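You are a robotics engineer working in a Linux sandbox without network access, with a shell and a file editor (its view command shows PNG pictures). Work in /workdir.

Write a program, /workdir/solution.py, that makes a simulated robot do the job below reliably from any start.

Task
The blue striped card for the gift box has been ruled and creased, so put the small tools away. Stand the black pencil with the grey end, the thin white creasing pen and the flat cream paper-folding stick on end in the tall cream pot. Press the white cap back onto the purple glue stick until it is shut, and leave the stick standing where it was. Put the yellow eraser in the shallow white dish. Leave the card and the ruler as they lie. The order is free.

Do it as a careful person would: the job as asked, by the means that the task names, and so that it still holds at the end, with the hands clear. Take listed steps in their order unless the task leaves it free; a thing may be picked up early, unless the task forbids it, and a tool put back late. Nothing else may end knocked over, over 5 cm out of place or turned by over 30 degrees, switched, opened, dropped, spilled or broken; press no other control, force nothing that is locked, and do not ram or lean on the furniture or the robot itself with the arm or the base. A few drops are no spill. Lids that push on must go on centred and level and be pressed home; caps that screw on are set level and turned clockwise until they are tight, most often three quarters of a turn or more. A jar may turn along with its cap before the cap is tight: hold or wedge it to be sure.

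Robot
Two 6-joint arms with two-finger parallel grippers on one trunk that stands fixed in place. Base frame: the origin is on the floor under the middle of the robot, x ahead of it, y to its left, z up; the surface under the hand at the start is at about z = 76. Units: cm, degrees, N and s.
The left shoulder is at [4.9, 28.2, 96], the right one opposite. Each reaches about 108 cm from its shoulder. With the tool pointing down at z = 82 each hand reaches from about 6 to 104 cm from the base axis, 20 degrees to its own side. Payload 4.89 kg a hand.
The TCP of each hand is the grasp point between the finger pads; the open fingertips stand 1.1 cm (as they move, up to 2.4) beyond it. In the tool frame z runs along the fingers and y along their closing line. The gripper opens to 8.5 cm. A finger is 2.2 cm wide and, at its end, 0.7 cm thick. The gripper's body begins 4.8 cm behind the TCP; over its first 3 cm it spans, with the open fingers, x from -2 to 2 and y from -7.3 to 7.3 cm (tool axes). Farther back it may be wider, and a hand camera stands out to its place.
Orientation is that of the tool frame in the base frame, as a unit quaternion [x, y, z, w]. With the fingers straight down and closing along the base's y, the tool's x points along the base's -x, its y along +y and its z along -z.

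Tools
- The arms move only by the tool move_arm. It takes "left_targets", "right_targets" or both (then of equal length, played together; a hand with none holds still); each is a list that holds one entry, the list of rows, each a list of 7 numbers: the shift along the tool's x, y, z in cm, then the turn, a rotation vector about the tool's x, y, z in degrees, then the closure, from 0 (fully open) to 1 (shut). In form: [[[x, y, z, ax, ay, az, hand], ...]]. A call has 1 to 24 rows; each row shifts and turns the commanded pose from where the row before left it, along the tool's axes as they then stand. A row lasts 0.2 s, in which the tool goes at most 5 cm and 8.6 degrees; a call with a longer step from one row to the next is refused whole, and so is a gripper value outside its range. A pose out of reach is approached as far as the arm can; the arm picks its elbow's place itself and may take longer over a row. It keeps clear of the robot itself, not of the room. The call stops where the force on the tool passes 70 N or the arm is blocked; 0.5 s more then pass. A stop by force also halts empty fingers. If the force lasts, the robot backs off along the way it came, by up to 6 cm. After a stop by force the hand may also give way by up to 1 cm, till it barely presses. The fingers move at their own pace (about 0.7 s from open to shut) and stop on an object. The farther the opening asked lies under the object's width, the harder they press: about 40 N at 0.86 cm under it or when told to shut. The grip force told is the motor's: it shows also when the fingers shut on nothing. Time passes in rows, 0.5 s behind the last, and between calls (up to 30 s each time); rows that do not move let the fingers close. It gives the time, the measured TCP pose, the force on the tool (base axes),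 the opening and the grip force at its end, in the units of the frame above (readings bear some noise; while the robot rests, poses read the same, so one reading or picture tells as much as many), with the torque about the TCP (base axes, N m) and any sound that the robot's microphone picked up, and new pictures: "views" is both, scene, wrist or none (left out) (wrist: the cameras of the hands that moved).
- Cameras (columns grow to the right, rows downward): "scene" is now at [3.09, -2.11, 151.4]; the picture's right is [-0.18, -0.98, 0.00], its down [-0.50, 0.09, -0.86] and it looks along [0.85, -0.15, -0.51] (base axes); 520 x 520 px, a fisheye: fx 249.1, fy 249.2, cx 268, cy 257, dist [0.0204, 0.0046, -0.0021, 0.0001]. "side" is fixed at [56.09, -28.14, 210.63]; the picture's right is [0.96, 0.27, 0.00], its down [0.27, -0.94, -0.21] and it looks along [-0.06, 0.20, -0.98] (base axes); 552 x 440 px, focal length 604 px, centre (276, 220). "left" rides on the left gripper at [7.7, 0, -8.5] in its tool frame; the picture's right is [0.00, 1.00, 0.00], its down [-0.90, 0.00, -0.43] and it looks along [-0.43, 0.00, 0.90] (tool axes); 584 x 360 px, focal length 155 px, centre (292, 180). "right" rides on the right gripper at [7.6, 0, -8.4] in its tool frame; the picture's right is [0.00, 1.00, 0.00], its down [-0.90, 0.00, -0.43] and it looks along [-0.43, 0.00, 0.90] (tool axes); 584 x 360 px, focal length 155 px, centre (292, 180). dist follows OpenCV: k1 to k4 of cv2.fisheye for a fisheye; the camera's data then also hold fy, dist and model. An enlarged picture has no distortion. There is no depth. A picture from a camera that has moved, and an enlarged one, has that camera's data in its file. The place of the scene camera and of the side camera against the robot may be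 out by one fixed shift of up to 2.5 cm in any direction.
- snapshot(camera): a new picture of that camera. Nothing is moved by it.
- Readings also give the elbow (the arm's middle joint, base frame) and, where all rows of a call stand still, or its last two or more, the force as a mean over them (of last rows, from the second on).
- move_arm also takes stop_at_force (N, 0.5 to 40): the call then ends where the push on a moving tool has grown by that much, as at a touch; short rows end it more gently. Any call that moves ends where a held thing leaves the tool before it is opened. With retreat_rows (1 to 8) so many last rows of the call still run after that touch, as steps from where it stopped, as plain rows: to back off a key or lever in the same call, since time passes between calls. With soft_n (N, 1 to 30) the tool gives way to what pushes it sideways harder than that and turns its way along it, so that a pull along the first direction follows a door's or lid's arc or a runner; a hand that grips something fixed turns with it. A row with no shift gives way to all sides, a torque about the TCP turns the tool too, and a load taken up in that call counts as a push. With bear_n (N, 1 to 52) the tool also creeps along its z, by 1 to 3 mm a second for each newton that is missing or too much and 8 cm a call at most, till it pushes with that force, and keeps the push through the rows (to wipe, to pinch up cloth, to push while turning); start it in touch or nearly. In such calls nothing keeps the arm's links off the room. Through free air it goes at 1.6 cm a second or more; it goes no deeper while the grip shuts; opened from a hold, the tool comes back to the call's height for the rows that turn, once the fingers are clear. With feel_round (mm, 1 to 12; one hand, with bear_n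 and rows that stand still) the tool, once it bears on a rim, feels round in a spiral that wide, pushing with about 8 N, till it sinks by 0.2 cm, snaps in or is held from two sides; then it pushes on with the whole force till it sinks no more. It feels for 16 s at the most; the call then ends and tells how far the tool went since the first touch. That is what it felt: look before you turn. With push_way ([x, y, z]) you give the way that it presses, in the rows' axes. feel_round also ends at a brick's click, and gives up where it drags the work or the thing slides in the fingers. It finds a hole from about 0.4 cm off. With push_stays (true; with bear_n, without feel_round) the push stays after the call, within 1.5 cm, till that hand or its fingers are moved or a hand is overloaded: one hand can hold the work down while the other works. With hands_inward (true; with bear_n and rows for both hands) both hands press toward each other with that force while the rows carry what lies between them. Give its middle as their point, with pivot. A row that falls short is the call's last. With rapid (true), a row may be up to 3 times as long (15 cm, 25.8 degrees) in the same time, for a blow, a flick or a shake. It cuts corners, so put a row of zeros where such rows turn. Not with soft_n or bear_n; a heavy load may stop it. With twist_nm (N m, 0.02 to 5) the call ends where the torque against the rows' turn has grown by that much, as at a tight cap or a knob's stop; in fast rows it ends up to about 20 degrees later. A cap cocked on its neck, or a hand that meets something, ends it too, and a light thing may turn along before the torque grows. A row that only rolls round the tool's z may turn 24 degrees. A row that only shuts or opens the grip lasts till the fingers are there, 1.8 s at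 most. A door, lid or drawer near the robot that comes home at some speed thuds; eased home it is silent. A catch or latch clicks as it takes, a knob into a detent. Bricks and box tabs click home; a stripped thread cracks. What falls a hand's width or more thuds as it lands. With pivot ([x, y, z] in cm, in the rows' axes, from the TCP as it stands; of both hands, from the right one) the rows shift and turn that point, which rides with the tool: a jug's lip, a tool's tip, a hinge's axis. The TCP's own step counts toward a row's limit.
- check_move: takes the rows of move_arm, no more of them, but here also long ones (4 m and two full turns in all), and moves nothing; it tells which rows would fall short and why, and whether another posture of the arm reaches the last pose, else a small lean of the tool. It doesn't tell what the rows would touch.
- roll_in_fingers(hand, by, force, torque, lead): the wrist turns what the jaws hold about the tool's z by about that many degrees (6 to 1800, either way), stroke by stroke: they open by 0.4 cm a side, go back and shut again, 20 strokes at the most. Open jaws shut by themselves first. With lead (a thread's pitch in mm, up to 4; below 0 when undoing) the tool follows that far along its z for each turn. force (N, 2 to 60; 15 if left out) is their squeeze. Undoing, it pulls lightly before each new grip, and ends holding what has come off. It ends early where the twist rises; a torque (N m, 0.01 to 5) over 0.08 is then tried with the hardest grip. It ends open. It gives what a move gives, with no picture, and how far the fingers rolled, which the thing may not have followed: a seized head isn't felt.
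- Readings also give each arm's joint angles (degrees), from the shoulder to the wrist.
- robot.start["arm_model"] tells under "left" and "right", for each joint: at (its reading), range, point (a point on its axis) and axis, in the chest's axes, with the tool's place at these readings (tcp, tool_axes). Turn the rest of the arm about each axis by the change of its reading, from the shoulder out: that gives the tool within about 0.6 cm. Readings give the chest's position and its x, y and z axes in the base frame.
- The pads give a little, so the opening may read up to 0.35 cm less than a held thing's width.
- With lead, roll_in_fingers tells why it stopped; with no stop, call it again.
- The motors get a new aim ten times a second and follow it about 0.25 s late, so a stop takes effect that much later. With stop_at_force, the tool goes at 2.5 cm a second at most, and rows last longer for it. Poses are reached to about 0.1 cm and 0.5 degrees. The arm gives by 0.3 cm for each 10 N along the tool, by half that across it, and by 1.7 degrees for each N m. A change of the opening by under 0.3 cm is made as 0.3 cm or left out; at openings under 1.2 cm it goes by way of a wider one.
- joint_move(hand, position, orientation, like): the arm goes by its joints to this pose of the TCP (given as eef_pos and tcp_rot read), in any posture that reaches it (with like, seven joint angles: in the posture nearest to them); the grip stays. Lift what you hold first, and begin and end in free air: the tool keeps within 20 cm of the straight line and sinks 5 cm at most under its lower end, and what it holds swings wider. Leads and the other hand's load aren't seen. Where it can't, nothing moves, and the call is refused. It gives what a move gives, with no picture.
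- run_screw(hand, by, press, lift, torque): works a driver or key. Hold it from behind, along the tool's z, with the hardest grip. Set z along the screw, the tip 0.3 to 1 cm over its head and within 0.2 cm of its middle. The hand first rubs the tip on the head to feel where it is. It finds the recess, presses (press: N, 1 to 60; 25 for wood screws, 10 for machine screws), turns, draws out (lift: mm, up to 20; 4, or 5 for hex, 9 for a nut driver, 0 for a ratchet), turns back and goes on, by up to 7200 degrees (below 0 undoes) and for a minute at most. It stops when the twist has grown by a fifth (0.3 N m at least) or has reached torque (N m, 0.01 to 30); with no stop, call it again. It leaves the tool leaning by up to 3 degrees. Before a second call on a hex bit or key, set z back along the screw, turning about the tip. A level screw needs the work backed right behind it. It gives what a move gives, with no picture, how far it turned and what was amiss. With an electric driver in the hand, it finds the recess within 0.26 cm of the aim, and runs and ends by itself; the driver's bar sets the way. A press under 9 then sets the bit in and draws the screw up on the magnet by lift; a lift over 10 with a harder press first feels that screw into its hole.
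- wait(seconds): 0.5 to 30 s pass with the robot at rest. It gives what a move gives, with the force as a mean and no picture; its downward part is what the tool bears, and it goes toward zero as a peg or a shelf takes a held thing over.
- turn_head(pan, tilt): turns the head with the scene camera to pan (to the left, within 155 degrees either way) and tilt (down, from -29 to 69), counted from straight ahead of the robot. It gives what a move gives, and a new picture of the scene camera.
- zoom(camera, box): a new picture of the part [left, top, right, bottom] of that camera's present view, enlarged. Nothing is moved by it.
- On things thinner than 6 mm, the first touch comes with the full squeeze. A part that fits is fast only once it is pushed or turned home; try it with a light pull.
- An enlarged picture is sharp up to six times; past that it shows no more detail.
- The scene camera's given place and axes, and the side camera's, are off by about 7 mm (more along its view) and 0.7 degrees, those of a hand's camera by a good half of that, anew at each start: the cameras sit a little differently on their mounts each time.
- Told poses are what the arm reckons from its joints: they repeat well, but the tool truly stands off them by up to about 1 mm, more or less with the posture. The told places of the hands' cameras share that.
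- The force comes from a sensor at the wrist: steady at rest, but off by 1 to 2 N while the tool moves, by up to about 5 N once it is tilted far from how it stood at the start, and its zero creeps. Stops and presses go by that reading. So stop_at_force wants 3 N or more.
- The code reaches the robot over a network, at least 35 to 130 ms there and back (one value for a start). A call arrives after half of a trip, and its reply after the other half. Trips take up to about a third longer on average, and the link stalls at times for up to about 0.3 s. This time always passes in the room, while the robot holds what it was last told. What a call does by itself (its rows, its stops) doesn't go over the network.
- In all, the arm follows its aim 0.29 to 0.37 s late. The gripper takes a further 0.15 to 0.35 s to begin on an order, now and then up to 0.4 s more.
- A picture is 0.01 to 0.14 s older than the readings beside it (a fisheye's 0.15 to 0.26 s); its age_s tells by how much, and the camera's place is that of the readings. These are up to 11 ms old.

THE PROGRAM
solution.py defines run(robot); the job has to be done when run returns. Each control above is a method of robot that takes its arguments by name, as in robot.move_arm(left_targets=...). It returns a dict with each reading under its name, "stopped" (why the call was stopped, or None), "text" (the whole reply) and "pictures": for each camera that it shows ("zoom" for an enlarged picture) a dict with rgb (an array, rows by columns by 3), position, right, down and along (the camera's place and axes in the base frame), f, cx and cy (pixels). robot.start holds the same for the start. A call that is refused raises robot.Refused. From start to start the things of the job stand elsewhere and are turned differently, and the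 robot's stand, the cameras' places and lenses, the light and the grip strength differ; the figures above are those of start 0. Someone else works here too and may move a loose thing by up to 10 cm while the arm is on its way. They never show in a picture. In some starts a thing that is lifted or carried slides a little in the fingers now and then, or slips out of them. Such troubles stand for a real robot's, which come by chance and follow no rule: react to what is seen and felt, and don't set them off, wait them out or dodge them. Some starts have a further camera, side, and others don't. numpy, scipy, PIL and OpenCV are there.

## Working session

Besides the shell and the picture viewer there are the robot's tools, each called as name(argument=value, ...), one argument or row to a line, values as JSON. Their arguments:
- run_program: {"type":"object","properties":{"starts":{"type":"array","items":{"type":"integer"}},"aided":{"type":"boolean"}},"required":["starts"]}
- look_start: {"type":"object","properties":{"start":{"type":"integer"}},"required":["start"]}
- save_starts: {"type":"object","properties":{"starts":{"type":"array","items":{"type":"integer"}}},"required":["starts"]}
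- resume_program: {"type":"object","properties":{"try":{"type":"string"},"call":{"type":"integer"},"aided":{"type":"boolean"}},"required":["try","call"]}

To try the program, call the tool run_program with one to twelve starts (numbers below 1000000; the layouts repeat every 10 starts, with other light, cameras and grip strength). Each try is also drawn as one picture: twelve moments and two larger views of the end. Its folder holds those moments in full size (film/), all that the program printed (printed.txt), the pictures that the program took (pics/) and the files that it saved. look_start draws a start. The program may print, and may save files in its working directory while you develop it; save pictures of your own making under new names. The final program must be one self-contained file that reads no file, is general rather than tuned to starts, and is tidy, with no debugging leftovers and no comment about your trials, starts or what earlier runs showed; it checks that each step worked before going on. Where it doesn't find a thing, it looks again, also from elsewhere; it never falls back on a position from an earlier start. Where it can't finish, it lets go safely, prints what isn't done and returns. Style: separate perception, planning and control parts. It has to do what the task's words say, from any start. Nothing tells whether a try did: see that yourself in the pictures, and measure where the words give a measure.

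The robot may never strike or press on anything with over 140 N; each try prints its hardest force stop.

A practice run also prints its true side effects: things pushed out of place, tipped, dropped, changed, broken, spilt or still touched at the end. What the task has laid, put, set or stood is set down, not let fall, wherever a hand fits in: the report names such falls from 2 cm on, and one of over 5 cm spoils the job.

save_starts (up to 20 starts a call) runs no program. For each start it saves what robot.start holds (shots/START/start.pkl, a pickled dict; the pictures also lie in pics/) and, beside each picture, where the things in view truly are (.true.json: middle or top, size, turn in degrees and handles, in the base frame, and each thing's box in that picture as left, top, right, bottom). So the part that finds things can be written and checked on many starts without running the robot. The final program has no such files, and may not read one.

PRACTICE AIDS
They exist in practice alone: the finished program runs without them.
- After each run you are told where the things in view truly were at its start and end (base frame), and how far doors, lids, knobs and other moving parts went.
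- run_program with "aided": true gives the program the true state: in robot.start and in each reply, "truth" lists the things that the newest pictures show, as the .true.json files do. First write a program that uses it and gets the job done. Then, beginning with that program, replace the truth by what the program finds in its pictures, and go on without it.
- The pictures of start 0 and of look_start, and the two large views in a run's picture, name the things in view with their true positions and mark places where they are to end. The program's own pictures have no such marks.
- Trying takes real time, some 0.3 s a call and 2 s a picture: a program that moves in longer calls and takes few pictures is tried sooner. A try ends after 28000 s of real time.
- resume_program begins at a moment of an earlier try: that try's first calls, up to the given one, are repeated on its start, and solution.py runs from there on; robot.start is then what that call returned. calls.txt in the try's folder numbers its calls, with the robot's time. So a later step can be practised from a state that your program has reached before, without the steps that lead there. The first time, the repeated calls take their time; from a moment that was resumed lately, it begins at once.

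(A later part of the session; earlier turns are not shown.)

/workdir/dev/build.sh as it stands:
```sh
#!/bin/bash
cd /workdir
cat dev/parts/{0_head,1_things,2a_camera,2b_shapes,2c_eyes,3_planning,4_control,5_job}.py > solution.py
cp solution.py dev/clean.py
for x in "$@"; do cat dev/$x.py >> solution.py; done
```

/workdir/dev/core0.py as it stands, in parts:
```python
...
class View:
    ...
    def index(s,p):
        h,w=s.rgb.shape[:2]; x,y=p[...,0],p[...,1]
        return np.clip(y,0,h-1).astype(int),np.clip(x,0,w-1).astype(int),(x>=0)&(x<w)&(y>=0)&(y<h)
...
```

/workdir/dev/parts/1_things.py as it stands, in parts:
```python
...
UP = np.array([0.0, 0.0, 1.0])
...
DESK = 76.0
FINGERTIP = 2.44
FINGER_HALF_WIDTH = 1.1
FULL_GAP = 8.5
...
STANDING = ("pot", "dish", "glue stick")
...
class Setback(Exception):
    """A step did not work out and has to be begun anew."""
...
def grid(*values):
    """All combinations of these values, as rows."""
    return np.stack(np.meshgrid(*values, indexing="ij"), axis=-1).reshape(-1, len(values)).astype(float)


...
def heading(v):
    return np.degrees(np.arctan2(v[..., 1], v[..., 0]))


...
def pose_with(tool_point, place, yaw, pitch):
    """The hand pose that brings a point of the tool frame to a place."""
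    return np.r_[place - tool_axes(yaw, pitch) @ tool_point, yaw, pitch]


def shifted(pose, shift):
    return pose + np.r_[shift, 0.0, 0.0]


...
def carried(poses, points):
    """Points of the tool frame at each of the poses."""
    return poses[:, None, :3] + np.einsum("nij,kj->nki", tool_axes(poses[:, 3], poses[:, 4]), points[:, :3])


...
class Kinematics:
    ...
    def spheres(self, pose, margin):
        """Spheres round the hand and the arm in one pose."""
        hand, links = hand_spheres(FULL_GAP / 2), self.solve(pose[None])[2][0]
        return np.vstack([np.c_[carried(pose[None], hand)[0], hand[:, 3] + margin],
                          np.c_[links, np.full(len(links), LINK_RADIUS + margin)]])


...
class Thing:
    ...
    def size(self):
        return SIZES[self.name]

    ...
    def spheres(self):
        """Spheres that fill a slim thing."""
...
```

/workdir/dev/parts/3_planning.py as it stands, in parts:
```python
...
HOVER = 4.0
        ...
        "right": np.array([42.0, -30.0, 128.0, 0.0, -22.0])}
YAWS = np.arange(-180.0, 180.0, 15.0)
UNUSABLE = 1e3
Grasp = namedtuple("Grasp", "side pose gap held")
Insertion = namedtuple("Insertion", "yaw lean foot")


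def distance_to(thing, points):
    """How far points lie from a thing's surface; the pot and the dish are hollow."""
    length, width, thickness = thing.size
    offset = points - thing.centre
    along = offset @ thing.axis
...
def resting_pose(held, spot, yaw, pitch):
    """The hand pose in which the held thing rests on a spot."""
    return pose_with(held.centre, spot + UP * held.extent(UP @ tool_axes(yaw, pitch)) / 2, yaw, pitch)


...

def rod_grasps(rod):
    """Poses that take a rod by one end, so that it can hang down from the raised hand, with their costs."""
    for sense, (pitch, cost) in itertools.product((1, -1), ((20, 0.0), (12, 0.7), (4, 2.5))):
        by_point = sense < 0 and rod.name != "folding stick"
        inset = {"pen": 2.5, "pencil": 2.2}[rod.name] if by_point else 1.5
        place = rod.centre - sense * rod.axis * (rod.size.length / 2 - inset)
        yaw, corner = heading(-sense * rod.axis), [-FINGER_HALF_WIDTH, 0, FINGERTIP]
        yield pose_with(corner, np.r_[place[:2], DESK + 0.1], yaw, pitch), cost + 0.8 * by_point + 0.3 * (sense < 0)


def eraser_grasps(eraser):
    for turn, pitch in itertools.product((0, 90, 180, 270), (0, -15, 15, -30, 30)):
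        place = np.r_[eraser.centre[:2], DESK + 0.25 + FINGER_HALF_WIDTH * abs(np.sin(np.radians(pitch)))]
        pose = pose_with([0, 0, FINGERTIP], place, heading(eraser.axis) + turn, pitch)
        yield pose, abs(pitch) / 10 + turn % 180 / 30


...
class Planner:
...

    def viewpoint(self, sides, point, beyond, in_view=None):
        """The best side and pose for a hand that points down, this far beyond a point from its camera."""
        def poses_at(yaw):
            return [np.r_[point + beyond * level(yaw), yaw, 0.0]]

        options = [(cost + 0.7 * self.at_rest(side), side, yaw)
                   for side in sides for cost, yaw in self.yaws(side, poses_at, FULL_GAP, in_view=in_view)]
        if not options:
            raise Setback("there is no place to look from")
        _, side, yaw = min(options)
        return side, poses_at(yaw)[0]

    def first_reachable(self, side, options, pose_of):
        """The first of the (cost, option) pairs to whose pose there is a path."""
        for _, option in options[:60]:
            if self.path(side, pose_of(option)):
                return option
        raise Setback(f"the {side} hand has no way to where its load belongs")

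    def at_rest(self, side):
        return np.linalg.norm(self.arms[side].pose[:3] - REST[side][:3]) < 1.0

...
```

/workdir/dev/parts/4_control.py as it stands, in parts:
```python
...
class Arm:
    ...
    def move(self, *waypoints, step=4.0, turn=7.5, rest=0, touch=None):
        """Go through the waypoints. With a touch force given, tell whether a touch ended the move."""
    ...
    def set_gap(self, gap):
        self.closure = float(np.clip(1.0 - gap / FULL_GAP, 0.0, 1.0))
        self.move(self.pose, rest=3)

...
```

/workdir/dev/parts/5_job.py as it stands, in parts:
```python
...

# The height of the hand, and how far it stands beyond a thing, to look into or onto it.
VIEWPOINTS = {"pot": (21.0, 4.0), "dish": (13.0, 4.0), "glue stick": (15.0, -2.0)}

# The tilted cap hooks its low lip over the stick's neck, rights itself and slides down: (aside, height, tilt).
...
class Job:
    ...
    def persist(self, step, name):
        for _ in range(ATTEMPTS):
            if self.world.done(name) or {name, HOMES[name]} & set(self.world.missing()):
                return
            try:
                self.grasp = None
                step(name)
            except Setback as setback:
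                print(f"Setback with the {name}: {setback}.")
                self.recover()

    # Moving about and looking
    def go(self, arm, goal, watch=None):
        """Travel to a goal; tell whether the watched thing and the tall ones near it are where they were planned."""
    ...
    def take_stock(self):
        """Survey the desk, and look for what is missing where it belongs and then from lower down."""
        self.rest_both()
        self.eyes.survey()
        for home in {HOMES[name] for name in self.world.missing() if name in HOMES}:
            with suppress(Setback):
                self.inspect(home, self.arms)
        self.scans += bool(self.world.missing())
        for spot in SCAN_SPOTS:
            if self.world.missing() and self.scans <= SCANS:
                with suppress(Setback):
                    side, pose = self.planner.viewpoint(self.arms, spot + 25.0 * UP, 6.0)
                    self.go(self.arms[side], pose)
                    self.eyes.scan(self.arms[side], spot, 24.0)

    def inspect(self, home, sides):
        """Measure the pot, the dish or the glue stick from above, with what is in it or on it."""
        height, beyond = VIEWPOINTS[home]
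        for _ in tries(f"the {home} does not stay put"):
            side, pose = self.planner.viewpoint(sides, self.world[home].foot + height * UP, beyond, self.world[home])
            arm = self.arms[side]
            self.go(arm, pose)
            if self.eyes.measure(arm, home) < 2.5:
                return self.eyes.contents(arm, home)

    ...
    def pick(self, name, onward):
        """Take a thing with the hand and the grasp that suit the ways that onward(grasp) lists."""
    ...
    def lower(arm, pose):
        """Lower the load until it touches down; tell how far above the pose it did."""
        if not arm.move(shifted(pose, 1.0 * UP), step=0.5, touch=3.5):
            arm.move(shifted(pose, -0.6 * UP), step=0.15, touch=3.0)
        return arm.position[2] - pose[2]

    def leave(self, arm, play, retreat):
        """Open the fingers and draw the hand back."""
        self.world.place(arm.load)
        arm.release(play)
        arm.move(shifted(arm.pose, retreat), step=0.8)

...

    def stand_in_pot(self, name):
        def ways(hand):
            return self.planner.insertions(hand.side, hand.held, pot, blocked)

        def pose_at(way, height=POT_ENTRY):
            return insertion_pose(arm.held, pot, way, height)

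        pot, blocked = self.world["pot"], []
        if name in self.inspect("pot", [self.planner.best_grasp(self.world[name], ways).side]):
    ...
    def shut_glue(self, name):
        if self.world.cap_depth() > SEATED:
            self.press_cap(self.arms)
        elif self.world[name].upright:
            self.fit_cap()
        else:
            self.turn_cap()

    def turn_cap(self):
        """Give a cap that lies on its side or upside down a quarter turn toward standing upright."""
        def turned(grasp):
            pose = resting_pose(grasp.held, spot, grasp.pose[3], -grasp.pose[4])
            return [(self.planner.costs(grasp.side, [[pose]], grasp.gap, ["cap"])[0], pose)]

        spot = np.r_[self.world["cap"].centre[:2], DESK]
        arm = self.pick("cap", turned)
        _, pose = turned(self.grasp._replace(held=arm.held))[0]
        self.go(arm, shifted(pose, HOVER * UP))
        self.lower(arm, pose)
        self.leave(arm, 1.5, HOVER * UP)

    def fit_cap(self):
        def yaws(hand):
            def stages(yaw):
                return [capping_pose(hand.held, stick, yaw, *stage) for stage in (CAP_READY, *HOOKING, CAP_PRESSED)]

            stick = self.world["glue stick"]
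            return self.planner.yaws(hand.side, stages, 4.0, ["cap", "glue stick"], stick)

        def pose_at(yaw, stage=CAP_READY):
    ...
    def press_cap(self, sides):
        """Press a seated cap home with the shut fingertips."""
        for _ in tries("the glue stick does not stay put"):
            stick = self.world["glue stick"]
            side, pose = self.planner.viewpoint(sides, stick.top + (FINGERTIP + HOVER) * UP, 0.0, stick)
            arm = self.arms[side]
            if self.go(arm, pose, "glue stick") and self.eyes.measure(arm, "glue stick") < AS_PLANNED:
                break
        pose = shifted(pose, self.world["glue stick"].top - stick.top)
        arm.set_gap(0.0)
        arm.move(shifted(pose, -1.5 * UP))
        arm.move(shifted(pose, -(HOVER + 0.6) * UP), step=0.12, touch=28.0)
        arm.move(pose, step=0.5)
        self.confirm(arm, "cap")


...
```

```bash
cd /workdir/dev; python - <<'E'
s=open('parts/3_planning.py').read()
s=s.replace('''Insertion = namedtuple("Insertion", "yaw lean foot")

''','''Insertion = namedtuple("Insertion", "yaw lean foot")


class NoGrasp(Setback):
    """A thing cannot be taken, from where it lies, in a way that suits the step."""

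''')
a=s.index('def rod_grasps'); b=s.index('def eraser_grasps')
s=s[:a]+'''def rod_grasps(rod):
    """Poses that take a rod, with their costs: best by one end, so that it can hang from the raised hand."""
    ways = [(0.0, 20, 0.0), (0.0, 12, 0.7), (0.0, 4, 2.5), (0.0, 30, 3.0), (1.2, 20, 3.0), (1.2, 10, 3.5),
            (5.0, 0, 8.0), (5.0, 30, 8.0)]
    for sense, (further_in, pitch, cost) in itertools.product((1, -1), ways):
        by_point = sense < 0 and rod.name != "folding stick"
        inset = further_in + ({"pen": 2.5, "pencil": 2.2}[rod.name] if by_point else 1.5)
        place = rod.centre - sense * rod.axis * (rod.size.length / 2 - inset)
        yaw, corner = heading(-sense * rod.axis), [-FINGER_HALF_WIDTH, 0, FINGERTIP]
        yield pose_with(corner, np.r_[place[:2], DESK + 0.1], yaw, pitch), cost + 0.8 * by_point + 0.3 * (sense < 0)


'''+s[b:]
a=s.index('    def viewpoint'); b=s.index('    def first_reachable')
s=s[:a]+'''    def open_places(self, side, held, pitch):
        """Poses that set the held thing down where both hands can get at it, as (cost, pose)."""
        places = grid(np.arange(-10, 15, 4), np.arange(-16, 17, 4), YAWS[::2])
        poses = np.array([resting_pose(held, MIDDLE + (x, y, 0), yaw, pitch) for x, y, yaw in places])
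        points = carried(poses, held.spheres())
        costs = self.costs(side, poses[:, None], FULL_GAP / 2, [held.name]) + np.linalg.norm(places[:, :2], axis=1) / 8
        costs += 3.0 * np.clip(3.5 - cKDTree(self.world.clutter).query(points)[0].min(axis=1), 0, None)
        for name in set(self.world.things) - {held.name}:
            wanted = 8.0 if name in STANDING else 4.0
            costs += 12.0 * np.clip(1 - distance_to(self.world[name], points).min(axis=1) / wanted, 0, None)
        return [(costs[i], poses[i]) for i in np.argsort(costs) if costs[i] < UNUSABLE]

    def viewpoint(self, sides, tool_point, place, pitches=(0, -20, 20, -40), in_view=None):
        """The best side and pose that have a place at this point of the tool frame."""
        options = []
        for side, pitch in itertools.product(sides, pitches):
            yaws = self.yaws(side, lambda yaw: [pose_with(tool_point, place, yaw, pitch)], FULL_GAP, in_view=in_view)
            options += [(cost + abs(pitch) / 10 + 0.7 * self.at_rest(side), side, yaw, pitch) for cost, yaw in yaws]
        if not options:
            raise Setback("there is no place to look from")
        _, side, yaw, pitch = min(options)
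        return side, pose_with(tool_point, place, yaw, pitch)

'''+s[b:]
s=s.replace("YAWS = np.arange","MIDDLE = np.array([55.0, 0.0, DESK])\nYAWS = np.arange")
open('parts/3_planning.py','w').write(s)
s=open('parts/5_job.py').read()
a=s.index('    def turn_cap'); b=s.index('    def fit_cap'); s=s[:a]+s[b:]
s=s.replace("self.turn_cap()","self.bring_out(name)")
s=s.replace('''    def stand_in_pot(''','''    def bring_out(self, name):
        """Move a thing to an open place; a cap on its side or upside down gets a quarter turn on the way."""
        def places(hand):
            return self.planner.open_places(hand.side, hand.held, hand.pose[4] * (-1 if name == "cap" else 1))

        arm = self.pick(name, places)
        pose = self.planner.first_reachable(arm.side, places(arm), partial(shifted, shift=HOVER * UP))
        self.go(arm, shifted(pose, HOVER * UP))
        if self.lower(arm, pose) > 1.0:
            raise Setback(f"the {name} met something above the desk")
        self.leave(arm, 1.2, HOVER * UP)

    def stand_in_pot(''')
s=s.replace('''                step(name)
            except Setback''','''                try:
                    step(name)
                except NoGrasp:
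                    self.bring_out(name)
            except Setback''')
s=s.replace('''# The height of the hand, and how far it stands beyond a thing, to look into or onto it.
VIEWPOINTS = {"pot": (21.0, 4.0), "dish": (13.0, 4.0), "glue stick": (15.0, -2.0)}
''','''# Where in the tool frame a thing's middle is best looked at.
VIEWPOINTS = {"pot": (4.0, 0, 16.5), "dish": (4.0, 0, 12.0), "glue stick": (-2.0, 0, 11.0), "desk": (3.0, 0, 25.0)}
''')
s=s.replace("self.planner.viewpoint(self.arms, spot + 25.0 * UP, 6.0)",'self.planner.viewpoint(self.arms, VIEWPOINTS["desk"], spot, pitches=[15])')
s=s.replace("        height, beyond = VIEWPOINTS[home]\n","").replace('''            side, pose = self.planner.viewpoint(sides, self.world[home].foot + height * UP, beyond, self.world[home])
''','''            thing = self.world[home]
            side, pose = self.planner.viewpoint(sides, VIEWPOINTS[home], thing.centre, in_view=thing)
''').replace("self.planner.viewpoint(sides, stick.top + (FINGERTIP + HOVER) * UP, 0.0, stick)","self.planner.viewpoint(sides, (0, 0, FINGERTIP + HOVER), stick.top, [0], stick)")
s=s.replace('''        arm.move(pose, step=0.5)
''','''        arm.move(pose, step=0.5)
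        arm.set_gap(FULL_GAP / 2)
''')
open('parts/5_job.py','w').write(s)
E
./build.sh; export OMP_NUM_THREADS=1 OPENBLAS_NUM_THREADS=1; python fake.py 0:50 > /tmp/s.txt 2>&1 & python fake.py 50:100 2>&1 | tail -30; wait; tail -30 /tmp/s.txt
```

```text
52 LEFT [] swings 0 {'folding stick: the right hand has no way to where its load belongs.': 1}
53 LEFT [] swings 1 {}
54 LEFT [] swings 0 {'cap: there is no place to look from.': 1}
58 LEFT [('cap', [51.0, 1.0], 0, [88.0, -1.0])] swings 0 {'cap: there is no way to grasp the cap.': 3}
59 LEFT [('pen', [90.0, 20.0], 0, [82.0, -35.0]), ('pencil', [53.0, 36.0], 0, [82.0, -35.0])] swings 0 {'pen: there is no way to grasp the pen.': 4, 'pencil: the left hand has no way to where its load belongs.': 4}
60 LEFT [('pen', [87.0, 37.0], 0, [38.0, -40.0])] swings 0 {'pen: the left arm has no clear path.': 4}
63 LEFT [('cap', [58.0, -17.0], 1, [91.0, -4.0]), ('folding stick', [38.0, 37.0], 0, [92.0, -29.0]), ('pen', [81.0, 25.0], 0, [92.0, -29.0])] swings 0 {'cap: there is no way to grasp the cap.': 4, 'folding stick: the right hand has no way to where its load belongs.': 4, 'pen: the right hand has no way to where its load belongs.': 4, 'pencil: the right hand has no way to where its load belongs.': 1}
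65 LEFT [('cap', [92.0, -31.0], 1, [64.0, 30.0])] swings 0 {'cap: there is no way to grasp the cap.': 4}
68 LEFT [('cap', [54.0, -45.0], 0, [47.0, -31.0])] swings 0 {'cap: there is no way to grasp the cap.': 4}
70 LEFT [] swings 1 {}
72 LEFT [('folding stick', [79.0, 1.0], 0, [37.0, -26.0]), ('pen', [64.0, 35.0], 0, [37.0, -26.0])] swings 0 {'folding stick: the left arm has no clear path.': 4, 'pen: the left arm has no clear path.': 4}
79 LEFT [('pencil', [88.0, 3.0], 0, [41.0, 32.0])] swings 0 {'pencil: the right arm has no clear path.': 4}
80 LEFT [('folding stick', [64.0, 17.0], 0, [38.0, -42.0]), ('pencil', [46.0, 19.0], 0, [38.0, -42.0])] swings 0 {'folding stick: the left arm has no clear path.': 4, 'pencil: the left arm has no clear path.': 4}
85 LEFT [('cap', [91.0, 35.0], 1, [66.0, -33.0])] swings 0 {'cap: there is no way to grasp the cap.': 4, 'folding stick: the left hand has no way to where its load belongs.': 1}
87 LEFT [] swings 0 {'pencil: the right hand has no way to where its load belongs.': 2}
94 LEFT [('cap', [63.0, -16.0], 0, [90.0, -4.0])] swings 0 {'cap: there is no way to grasp the cap.': 4}
99 LEFT [] swings 0 {'folding stick: the right hand has no way to where its load belongs.': 1, 'pen: the right arm has no clear path.': 1}
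50 [214.496       10.84719882] [485.         124.10169874]
5 LEFT [('cap', [91.0, 30.0], 1, [92.0, 9.0])] swings 0 {'cap: there is no way to grasp the cap.': 4, 'folding stick: the right hand has no way to where its load belongs.': 1}
6 LEFT [('cap', [91.0, 24.0], 1, [44.0, -41.0])] swings 0 {'cap: there is no way to grasp the cap.': 4}
7 LEFT [('eraser', [71.0, 37.0], 0, [85.0, -45.0])] swings 0 {'eraser: there is no way to grasp the eraser.': 4}
12 LEFT [('folding stick', [89.0, 9.0], 0, [89.0, -29.0])] swings 0 {'folding stick: there is no way to grasp the folding stick.': 4}
13 LEFT [('pen', [92.0, -42.0], 0, [84.0, 22.0])] swings 0 {'folding stick: the left hand has no way to where its load belongs.': 3, 'pen: there is no way to grasp the pen.': 4}
15 LEFT [('cap', [89.0, -43.0], 1, [91.0, 20.0])] swings 0 {'cap: there is no way to grasp the cap.': 4}
16 LEFT [('cap', [75.0, 35.0], 1, [81.0, -30.0])] swings 0 {'cap: there is no way to grasp the cap.': 4}
18 LEFT [('cap', [89.0, -43.0], 0, [44.0, -19.0])] swings 0 {'cap: there is no way to grasp the cap.': 4}
20 LEFT [('cap', [55.0, -38.0], 0, [62.0, 8.0])] swings 0 {'cap: there is no way to grasp the cap.': 4, 'folding stick: the left hand has no way to where its load belongs.': 1}
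21 LEFT [] swings 1 {}
25 LEFT [('pen', [71.0, 5.0], 0, [37.0, -27.0]), ('pencil', [59.0, -29.0], 0, [37.0, -27.0])] swings 0 {'pen: the left arm has no clear path.': 4, 'pencil: the left arm has no clear path.': 4}
30 LEFT [] swings 0 {'folding stick: the right hand has no way to where its load belongs.': 2}
39 LEFT [('eraser', [91.0, 21.0], 0, [81.0, -32.0])] swings 0 {'eraser: there is no way to grasp the eraser.': 4, 'pen: the right hand has no way to where its load belongs.': 1}
44 LEFT [('cap', [76.0, -43.0], 0, [71.0, 34.0])] swings 0 {'cap: there is no way to grasp the cap.': 4}
46 LEFT [('cap', [77.0, 19.0], 0, [78.0, 28.0])] swings 0 {'cap: there is no way to grasp the cap.': 4}
50 [207.496        9.88653074] [342.8         52.72680186]
```

```bash
cd /workdir/dev && ls -la . parts && cat build.sh && wc -l parts/* && cat parts/0_head.py parts/1_things.py
```

```text
.:
total 9976
drwxr-xr-x 3 agent agent    4096 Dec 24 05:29 .
drwxr-xr-x 7 agent agent    4096 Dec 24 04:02 ..
-rw-r--r-- 1 agent agent 1331736 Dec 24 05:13 a.png
-rw-r--r-- 1 agent agent 2004068 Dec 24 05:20 b.png
-rwxr-xr-x 1 agent agent     209 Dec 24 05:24 build.sh
-rw-r--r-- 1 agent agent   80841 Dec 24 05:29 clean.py
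-rw-r--r-- 1 agent agent    1103 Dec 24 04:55 colplot.py
-rw-r--r-- 1 agent agent    1373 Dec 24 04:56 cols.py
-rw-r--r-- 1 agent agent    1396 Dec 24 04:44 common.py
-rw-r--r-- 1 agent agent    2535 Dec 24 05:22 core.py
-rw-r--r-- 1 agent agent    6526 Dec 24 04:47 core0.py
-rw-r--r-- 1 agent agent    3184 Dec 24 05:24 fake.py
-rw-r--r-- 1 agent agent    1797 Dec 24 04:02 lib0.py
-rw-r--r-- 1 agent agent 3390656 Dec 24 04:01 m_scene.png
-rw-r--r-- 1 agent agent 3279179 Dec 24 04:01 m_side.png
-rwxr-xr-x 1 agent agent     780 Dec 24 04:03 mont.py
-rw-r--r-- 1 agent agent    2400 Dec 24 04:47 mounts.pkl
-rw-r--r-- 1 agent agent    1659 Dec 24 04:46 mounts.py
-rw-r--r-- 1 agent agent    4605 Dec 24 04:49 old_truth.py
-rw-r--r-- 1 agent agent     750 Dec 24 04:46 ov.py
-rw-r--r-- 1 agent agent    1185 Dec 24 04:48 pads.py
-rw-r--r-- 1 agent agent    1404 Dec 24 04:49 padtune.py
drwxr-xr-x 2 agent agent    4096 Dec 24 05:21 parts
-rw-r--r-- 1 agent agent     815 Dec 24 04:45 rect.py
-rw-r--r-- 1 agent agent     909 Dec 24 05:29 t1.py
-rw-r--r-- 1 agent agent    2114 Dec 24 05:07 t_check.py
-rw-r--r-- 1 agent agent    1226 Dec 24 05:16 t_held.py
-rw-r--r-- 1 agent agent    1262 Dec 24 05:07 t_pot.py
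-rw-r--r-- 1 agent agent     687 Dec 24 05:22 t_stick.py
-rw-r--r-- 1 agent agent    1838 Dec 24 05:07 t_survey.py
-rw-r--r-- 1 agent agent    1735 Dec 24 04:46 tune.py

parts:
total 104
drwxr-xr-x 2 agent agent  4096 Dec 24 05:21 .
drwxr-xr-x 3 agent agent  4096 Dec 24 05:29 ..
-rw-r--r-- 1 agent agent   830 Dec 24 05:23 0_head.py
-rw-r--r-- 1 agent agent 11578 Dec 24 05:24 1_things.py
-rw-r--r-- 1 agent agent  8480 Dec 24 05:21 2a_camera.py
-rw-r--r-- 1 agent agent 15223 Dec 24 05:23 2b_shapes.py
-rw-r--r-- 1 agent agent  8255 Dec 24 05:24 2c_eyes.py
-rw-r--r-- 1 agent agent 16267 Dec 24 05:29 3_planning.py
-rw-r--r-- 1 agent agent  5457 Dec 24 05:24 4_control.py
-rw-r--r-- 1 agent agent 14751 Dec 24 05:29 5_job.py
#!/bin/bash
cd /workdir
cat dev/parts/{0_head,1_things,2a_camera,2b_shapes,2c_eyes,3_planning,4_control,5_job}.py > solution.py
cp solution.py dev/clean.py
for x in "$@"; do cat dev/$x.py >> solution.py; done
   21 parts/0_head.py
  275 parts/1_things.py
  174 parts/2a_camera.py
  271 parts/2b_shapes.py
  161 parts/2c_eyes.py
  285 parts/3_planning.py
  127 parts/4_control.py
  335 parts/5_job.py
 1649 total
"""Put the small craft tools away and shut the glue stick.

Perception finds the things in the hand cameras' pictures by their colours and
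fits their shapes to the edges. Planning picks an arm, grasps and paths that
stay in reach and clear of everything. Control moves the arms, and the job runs
the steps, checking each one and trying again where it did not work.

Units are cm, degrees and N. A hand pose is (x, y, z, yaw, pitch): the fingers
close along a level line, and at pitch 0 they point straight down.
"""
import itertools
from collections import Counter, defaultdict, namedtuple
from contextlib import suppress
from dataclasses import dataclass, field, replace
from functools import cached_property, partial

import cv2
import numpy as np
from scipy.spatial import cKDTree
from scipy.spatial.transform import Rotation

# ----------------------------------------------------------------------------
# Things and frames
# ----------------------------------------------------------------------------

UP = np.array([0.0, 0.0, 1.0])
CLOSING = np.array([0.0, 1.0, 0.0])
DESK = 76.0
FINGERTIP = 2.44
FINGER_HALF_WIDTH = 1.1
FULL_GAP = 8.5
EMPTY_GAP = 0.3
LINK_RADIUS = 6.0
FAR_CORNER = np.array([104.0, 60.0])

Size = namedtuple("Size", "length width thickness")
SIZES = {
    "pencil": Size(15.3, 0.75, 0.72),
    "pen": Size(13.6, 1.0, 1.0),
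    "folding stick": Size(14.3, 2.0, 0.6),
    "eraser": Size(4.6, 1.95, 1.1),
    "cap": Size(2.5, 2.26, 2.26),
    "glue stick": Size(7.4, 2.1, 2.1),
    "pot": Size(9.0, 6.4, 6.4),
    "dish": Size(3.7, 10.4, 10.4),
}
RODS = ("folding stick", "pen", "pencil")
STANDING = ("pot", "dish", "glue stick")
HOMES = {"cap": "glue stick", "eraser": "dish", **dict.fromkeys(RODS, "pot")}
POT_BORE = 2.7
POT_FLOOR = 0.45
DISH_FLOOR = 0.6
CAP_BORE = 0.9
NECK_RADIUS = 0.87
CAP_TRAVEL = 1.6


class Setback(Exception):
    """A step did not work out and has to be begun anew."""


def unit(v):
    return v / np.maximum(np.linalg.norm(v, axis=-1, keepdims=True), 1e-9)


def wrap(angle):
    return (angle + 180.0) % 360.0 - 180.0


def grid(*values):
    """All combinations of these values, as rows."""
    return np.stack(np.meshgrid(*values, indexing="ij"), axis=-1).reshape(-1, len(values)).astype(float)


def level(yaw):
    """The level unit vector (or vectors) with this heading."""
    yaw = np.radians(yaw)
    return np.stack([np.cos(yaw), np.sin(yaw), np.zeros_like(yaw)], axis=-1)


def heading(v):
    return np.degrees(np.arctan2(v[..., 1], v[..., 0]))


def tool_axes(yaw, pitch):
    """The matrix (or matrices) whose columns are the tool's x, y and z."""
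    yaw, pitch = np.broadcast_arrays(np.asarray(yaw, float), np.radians(pitch))
    ahead, sin, cos = level(yaw), np.sin(pitch)[..., None], np.cos(pitch)[..., None]
    return np.stack([sin * UP - cos * ahead, level(yaw + 90.0), -sin * ahead - cos * UP], axis=-1)


def pose_with(tool_point, place, yaw, pitch):
    """The hand pose that brings a point of the tool frame to a place."""
    return np.r_[place - tool_axes(yaw, pitch) @ tool_point, yaw, pitch]


def shifted(pose, shift):
    return pose + np.r_[shift, 0.0, 0.0]


def at_height(pose, z):
    return shifted(pose, (z - pose[2]) * UP)


def carried(poses, points):
    """Points of the tool frame at each of the poses."""
    return poses[:, None, :3] + np.einsum("nij,kj->nki", tool_axes(poses[:, 3], poses[:, 4]), points[:, :3])


def finger_spheres(gap):
    """Spheres (x, y, z, radius) in the tool frame that cover both fingers."""
    half = gap / 2
    finger = [(x, half + 0.37, 2.05, 0.4) for x in (-0.7, 0.0, 0.7)]
    finger += [(x, half + 0.68, z, 0.72) for x in (-0.45, 0.45) for z in (1.1, 0.1, -0.9)]
    finger += [(0, half + 1.7, -2.9, 1.7), (0, 0.55 * half + 3.0, -5.2, 1.8), (0, 4.9, -7.4, 2.0),
               (0, 1.5, -7.0, 2.3), (0, 2.0, -9.0, 2.3)]
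    return np.vstack([finger, np.array(finger) * [1, -1, 1, 1]])


def hand_spheres(gap):
    """Spheres in the tool frame that cover the gripper and its camera."""
    body = [(0, 0, z, 4.3) for z in (-12.5, -16.5, -20.5)]
    body += [(-4.3, 0, -9.9, 2.1), (-4.3, 0, -11.5, 2.1), (7.95, 0, -10.2, 2.4), (5.0, 0, -11.8, 1.3)]
    return np.vstack([finger_spheres(gap), body])


class Kinematics:
    """Closed-form joint angles of one arm in its elbow-up posture."""

    def __init__(self, model, chest):
        points, axes = np.array(model["point"]) + chest, np.array(model["axis"])
        normal = axes[1]
        spans = np.diff(points, axis=0)
        spans = np.linalg.norm(spans - np.outer(spans @ normal, normal), axis=1)
        self.base = points[0]
        self.upper_arm, self.forearm = spans[2], spans[3]
        self.wrist = abs((points[6] - points[5]) @ axes[5])
        self.offset = (points[6] - points[0]) @ normal
        self.hand = abs((np.array(model["tcp"]) + chest - points[5]) @ axes[6])
        self.sense = np.sign(axes[0][2])
        self.limits = np.delete(np.array(model["range"]), 2, axis=0)

    def solve(self, poses):
        """Joint angles, the angle left to the nearest limit, and points along the arm's links."""
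        axes = tool_axes(poses[:, 3], poses[:, 4])
        x, z = axes[..., 0], axes[..., 2]
        hub = poses[:, :3] - self.hand * z - self.base
        sine = self.offset / np.maximum(np.hypot(hub[:, 0], hub[:, 1]), abs(self.offset))
        swing = heading(hub) - np.degrees(np.arcsin(sine))
        out, normal = level(swing), level(swing + 90.0)
        link = unit(np.cross(z, normal))
        knuckle = hub - self.wrist * link
        wrist = knuckle - self.offset * normal
        reach = np.linalg.norm(wrist, axis=1)
        bend = np.arccos(np.clip((reach ** 2 - self.upper_arm ** 2 - self.forearm ** 2)
                                 / (2 * self.upper_arm * self.forearm), -1, 1))
        lean = (np.arctan2(np.sum(wrist * out, 1), wrist[:, 2])
                - np.arctan2(self.forearm * np.sin(bend), self.upper_arm + self.forearm * np.cos(bend)))
        flex = lean + bend + np.arctan2(link[:, 2], np.sum(link * out, 1))
        sideways = np.degrees(np.arcsin(np.sum(z * normal, 1)))
        roll = np.arctan2(np.sum(np.cross(x, link) * z, 1), -np.sum(link * x, 1))
        joints = np.c_[self.sense * swing, np.degrees(np.c_[lean, bend, flex]),
                       90.0 - self.sense * sideways, self.sense * np.degrees(roll)]
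        slack = np.c_[joints - self.limits[:, 0], self.limits[:, 1] - joints,
                      75.0 - np.abs(sideways), joints[:, 2] - 12.0, 50.0 - 90.0 * np.abs(sine)].min(axis=1)
        elbow = self.upper_arm * (np.sin(lean)[:, None] * out + np.cos(lean)[:, None] * UP)
        links = [hub, knuckle, (knuckle + wrist) / 2]
        links += [wrist + share * (elbow - wrist) for share in np.linspace(0, 1, 7)]
        return joints, slack, np.stack(links, axis=1) + self.base

    def spheres(self, pose, margin):
        """Spheres round the hand and the arm in one pose."""
        hand, links = hand_spheres(FULL_GAP / 2), self.solve(pose[None])[2][0]
        return np.vstack([np.c_[carried(pose[None], hand)[0], hand[:, 3] + margin],
                          np.c_[links, np.full(len(links), LINK_RADIUS + margin)]])


@dataclass(frozen=True, eq=False)
class Thing:
    """A thing's middle, the direction of its length (to its point or top) and of its width.

    With rows of these in place of single vectors it stands for many poses of the thing.
    """
    name: str
    centre: np.ndarray
    axis: np.ndarray
    across: np.ndarray

    @classmethod
    def along(cls, name, centre, axis):
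        """The thing with its width level."""
        return cls(name, np.asarray(centre, float), axis, level(heading(axis) + 90.0))

    def __getitem__(self, rows):
        return Thing(self.name, self.centre[rows], self.axis[rows], self.across[rows])

    @property
    def size(self):
        return SIZES[self.name]

    @property
    def foot(self):
        return self.centre - self.axis * self.size.length / 2

    @property
    def top(self):
        return self.centre + self.axis * self.size.length / 2

    @property
    def upright(self):
        return self.axis[2] > 0.9

    def extent(self, direction):
        """How far the thing reaches along a direction."""
        along, across, through = np.abs([self.axis, self.across, np.cross(self.axis, self.across)] @ direction)
        return along * self.size.length + np.hypot(across * self.size.width, through * self.size.thickness)

    def distance(self, other):
        """How far the ends lie from those of another pose of this thing."""
        return np.linalg.norm([self.foot - other.foot, self.top - other.top], axis=-1).max(axis=0)

    def moved(self, moves, pivot=None):
        """The thing shifted by a move's first three numbers and turned by its rotation vector."""
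        pivot = self.centre if pivot is None else pivot
        turn = Rotation.from_rotvec(moves[..., 3:], degrees=True).as_matrix()
        return Thing(self.name, pivot + moves[..., :3] + turn @ (self.centre - pivot),
                     turn @ self.axis, turn @ self.across)

    def in_tool(self, origin, axes):
        return Thing(self.name, (self.centre - origin) @ axes, self.axis @ axes, self.across @ axes)

    def in_base(self, origin, axes):
        return Thing(self.name, origin + axes @ self.centre, axes @ self.axis, axes @ self.across)

    def surroundings(self, margin):
        """Points that enclose the thing with a margin."""
        ring = (margin + self.size.width / 2) * level(np.arange(0.0, 360.0, 45.0))
        return np.vstack([self.foot + ring, self.top + ring])

    def spheres(self):
        """Spheres that fill a slim thing."""
        length, width, thickness = self.size
        if self.name in ("cap", "glue stick"):
            length += 0.4 * thickness
        steps = np.linspace(-0.5, 0.5, int(1.5 * length / thickness)) * (length - thickness)
        lanes = np.linspace(-0.5, 0.5, 3) * (width - thickness) if width > 1.5 * thickness else [0.0]
        return np.array([[*(self.centre + step * self.axis + lane * self.across), thickness / 2]
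                         for step in steps for lane in lanes])


@dataclass
class World:
    """What is known of the desk: its near right corner, the job's things, and points that other things may fill."""
    corner: np.ndarray = field(default_factory=lambda: FAR_CORNER * [0, -1])
    things: dict = field(default_factory=dict)
    clutter: np.ndarray = field(default_factory=lambda: np.zeros((0, 3)))

    def __getitem__(self, name):
        if name not in self.things:
            raise Setback(f"the {name} has not been found")
        return self.things[name]

    def missing(self):
        return [name for name in (*STANDING, *HOMES) if name not in self.things]

    def at_home(self, name):
        """Whether a thing is in or on the thing that it belongs to."""
        if name not in self.things or HOMES.get(name) not in self.things:
            return False
        thing, home = self[name], self[HOMES[name]]
        aside, height = np.linalg.norm((thing.centre - home.centre)[:2]), thing.centre[2] - DESK
        if name == "eraser":
            return aside < 3.5
        return aside < home.size.width / 2 and height > 5.0 and abs(thing.axis[2]) > 0.8

    def cap_depth(self):
        """How far the cap has gone down over the glue stick."""
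        return self["glue stick"].top[2] - self["cap"].foot[2] if self.at_home("cap") else 0.0

    def done(self, name):
        return self.cap_depth() > CAP_TRAVEL - 0.25 if name == "cap" else self.at_home(name)

    def place(self, thing):
        """Note a thing's pose; what is in it or on it goes along."""
        for name, home in HOMES.items():
            if home == thing.name and self.at_home(name):
                self.things[name] = replace(self[name], centre=self[name].centre + thing.centre - self[home].centre)
        self.things[thing.name] = thing

    def resting_spots(self, low, high, spacing):
        """A grid of the points between two corners on which a thing can rest."""
        low, high = np.maximum(low[:2], self.corner + 1.0), np.minimum(high[:2], FAR_CORNER)
        spots = grid(np.arange(low[0], high[0], spacing), np.arange(low[1], high[1], spacing), [DESK])
        if "dish" in self.things:
            spots[np.linalg.norm(spots - self["dish"].foot, axis=1) < 3.5, 2] += DISH_FLOOR
        return spots
```

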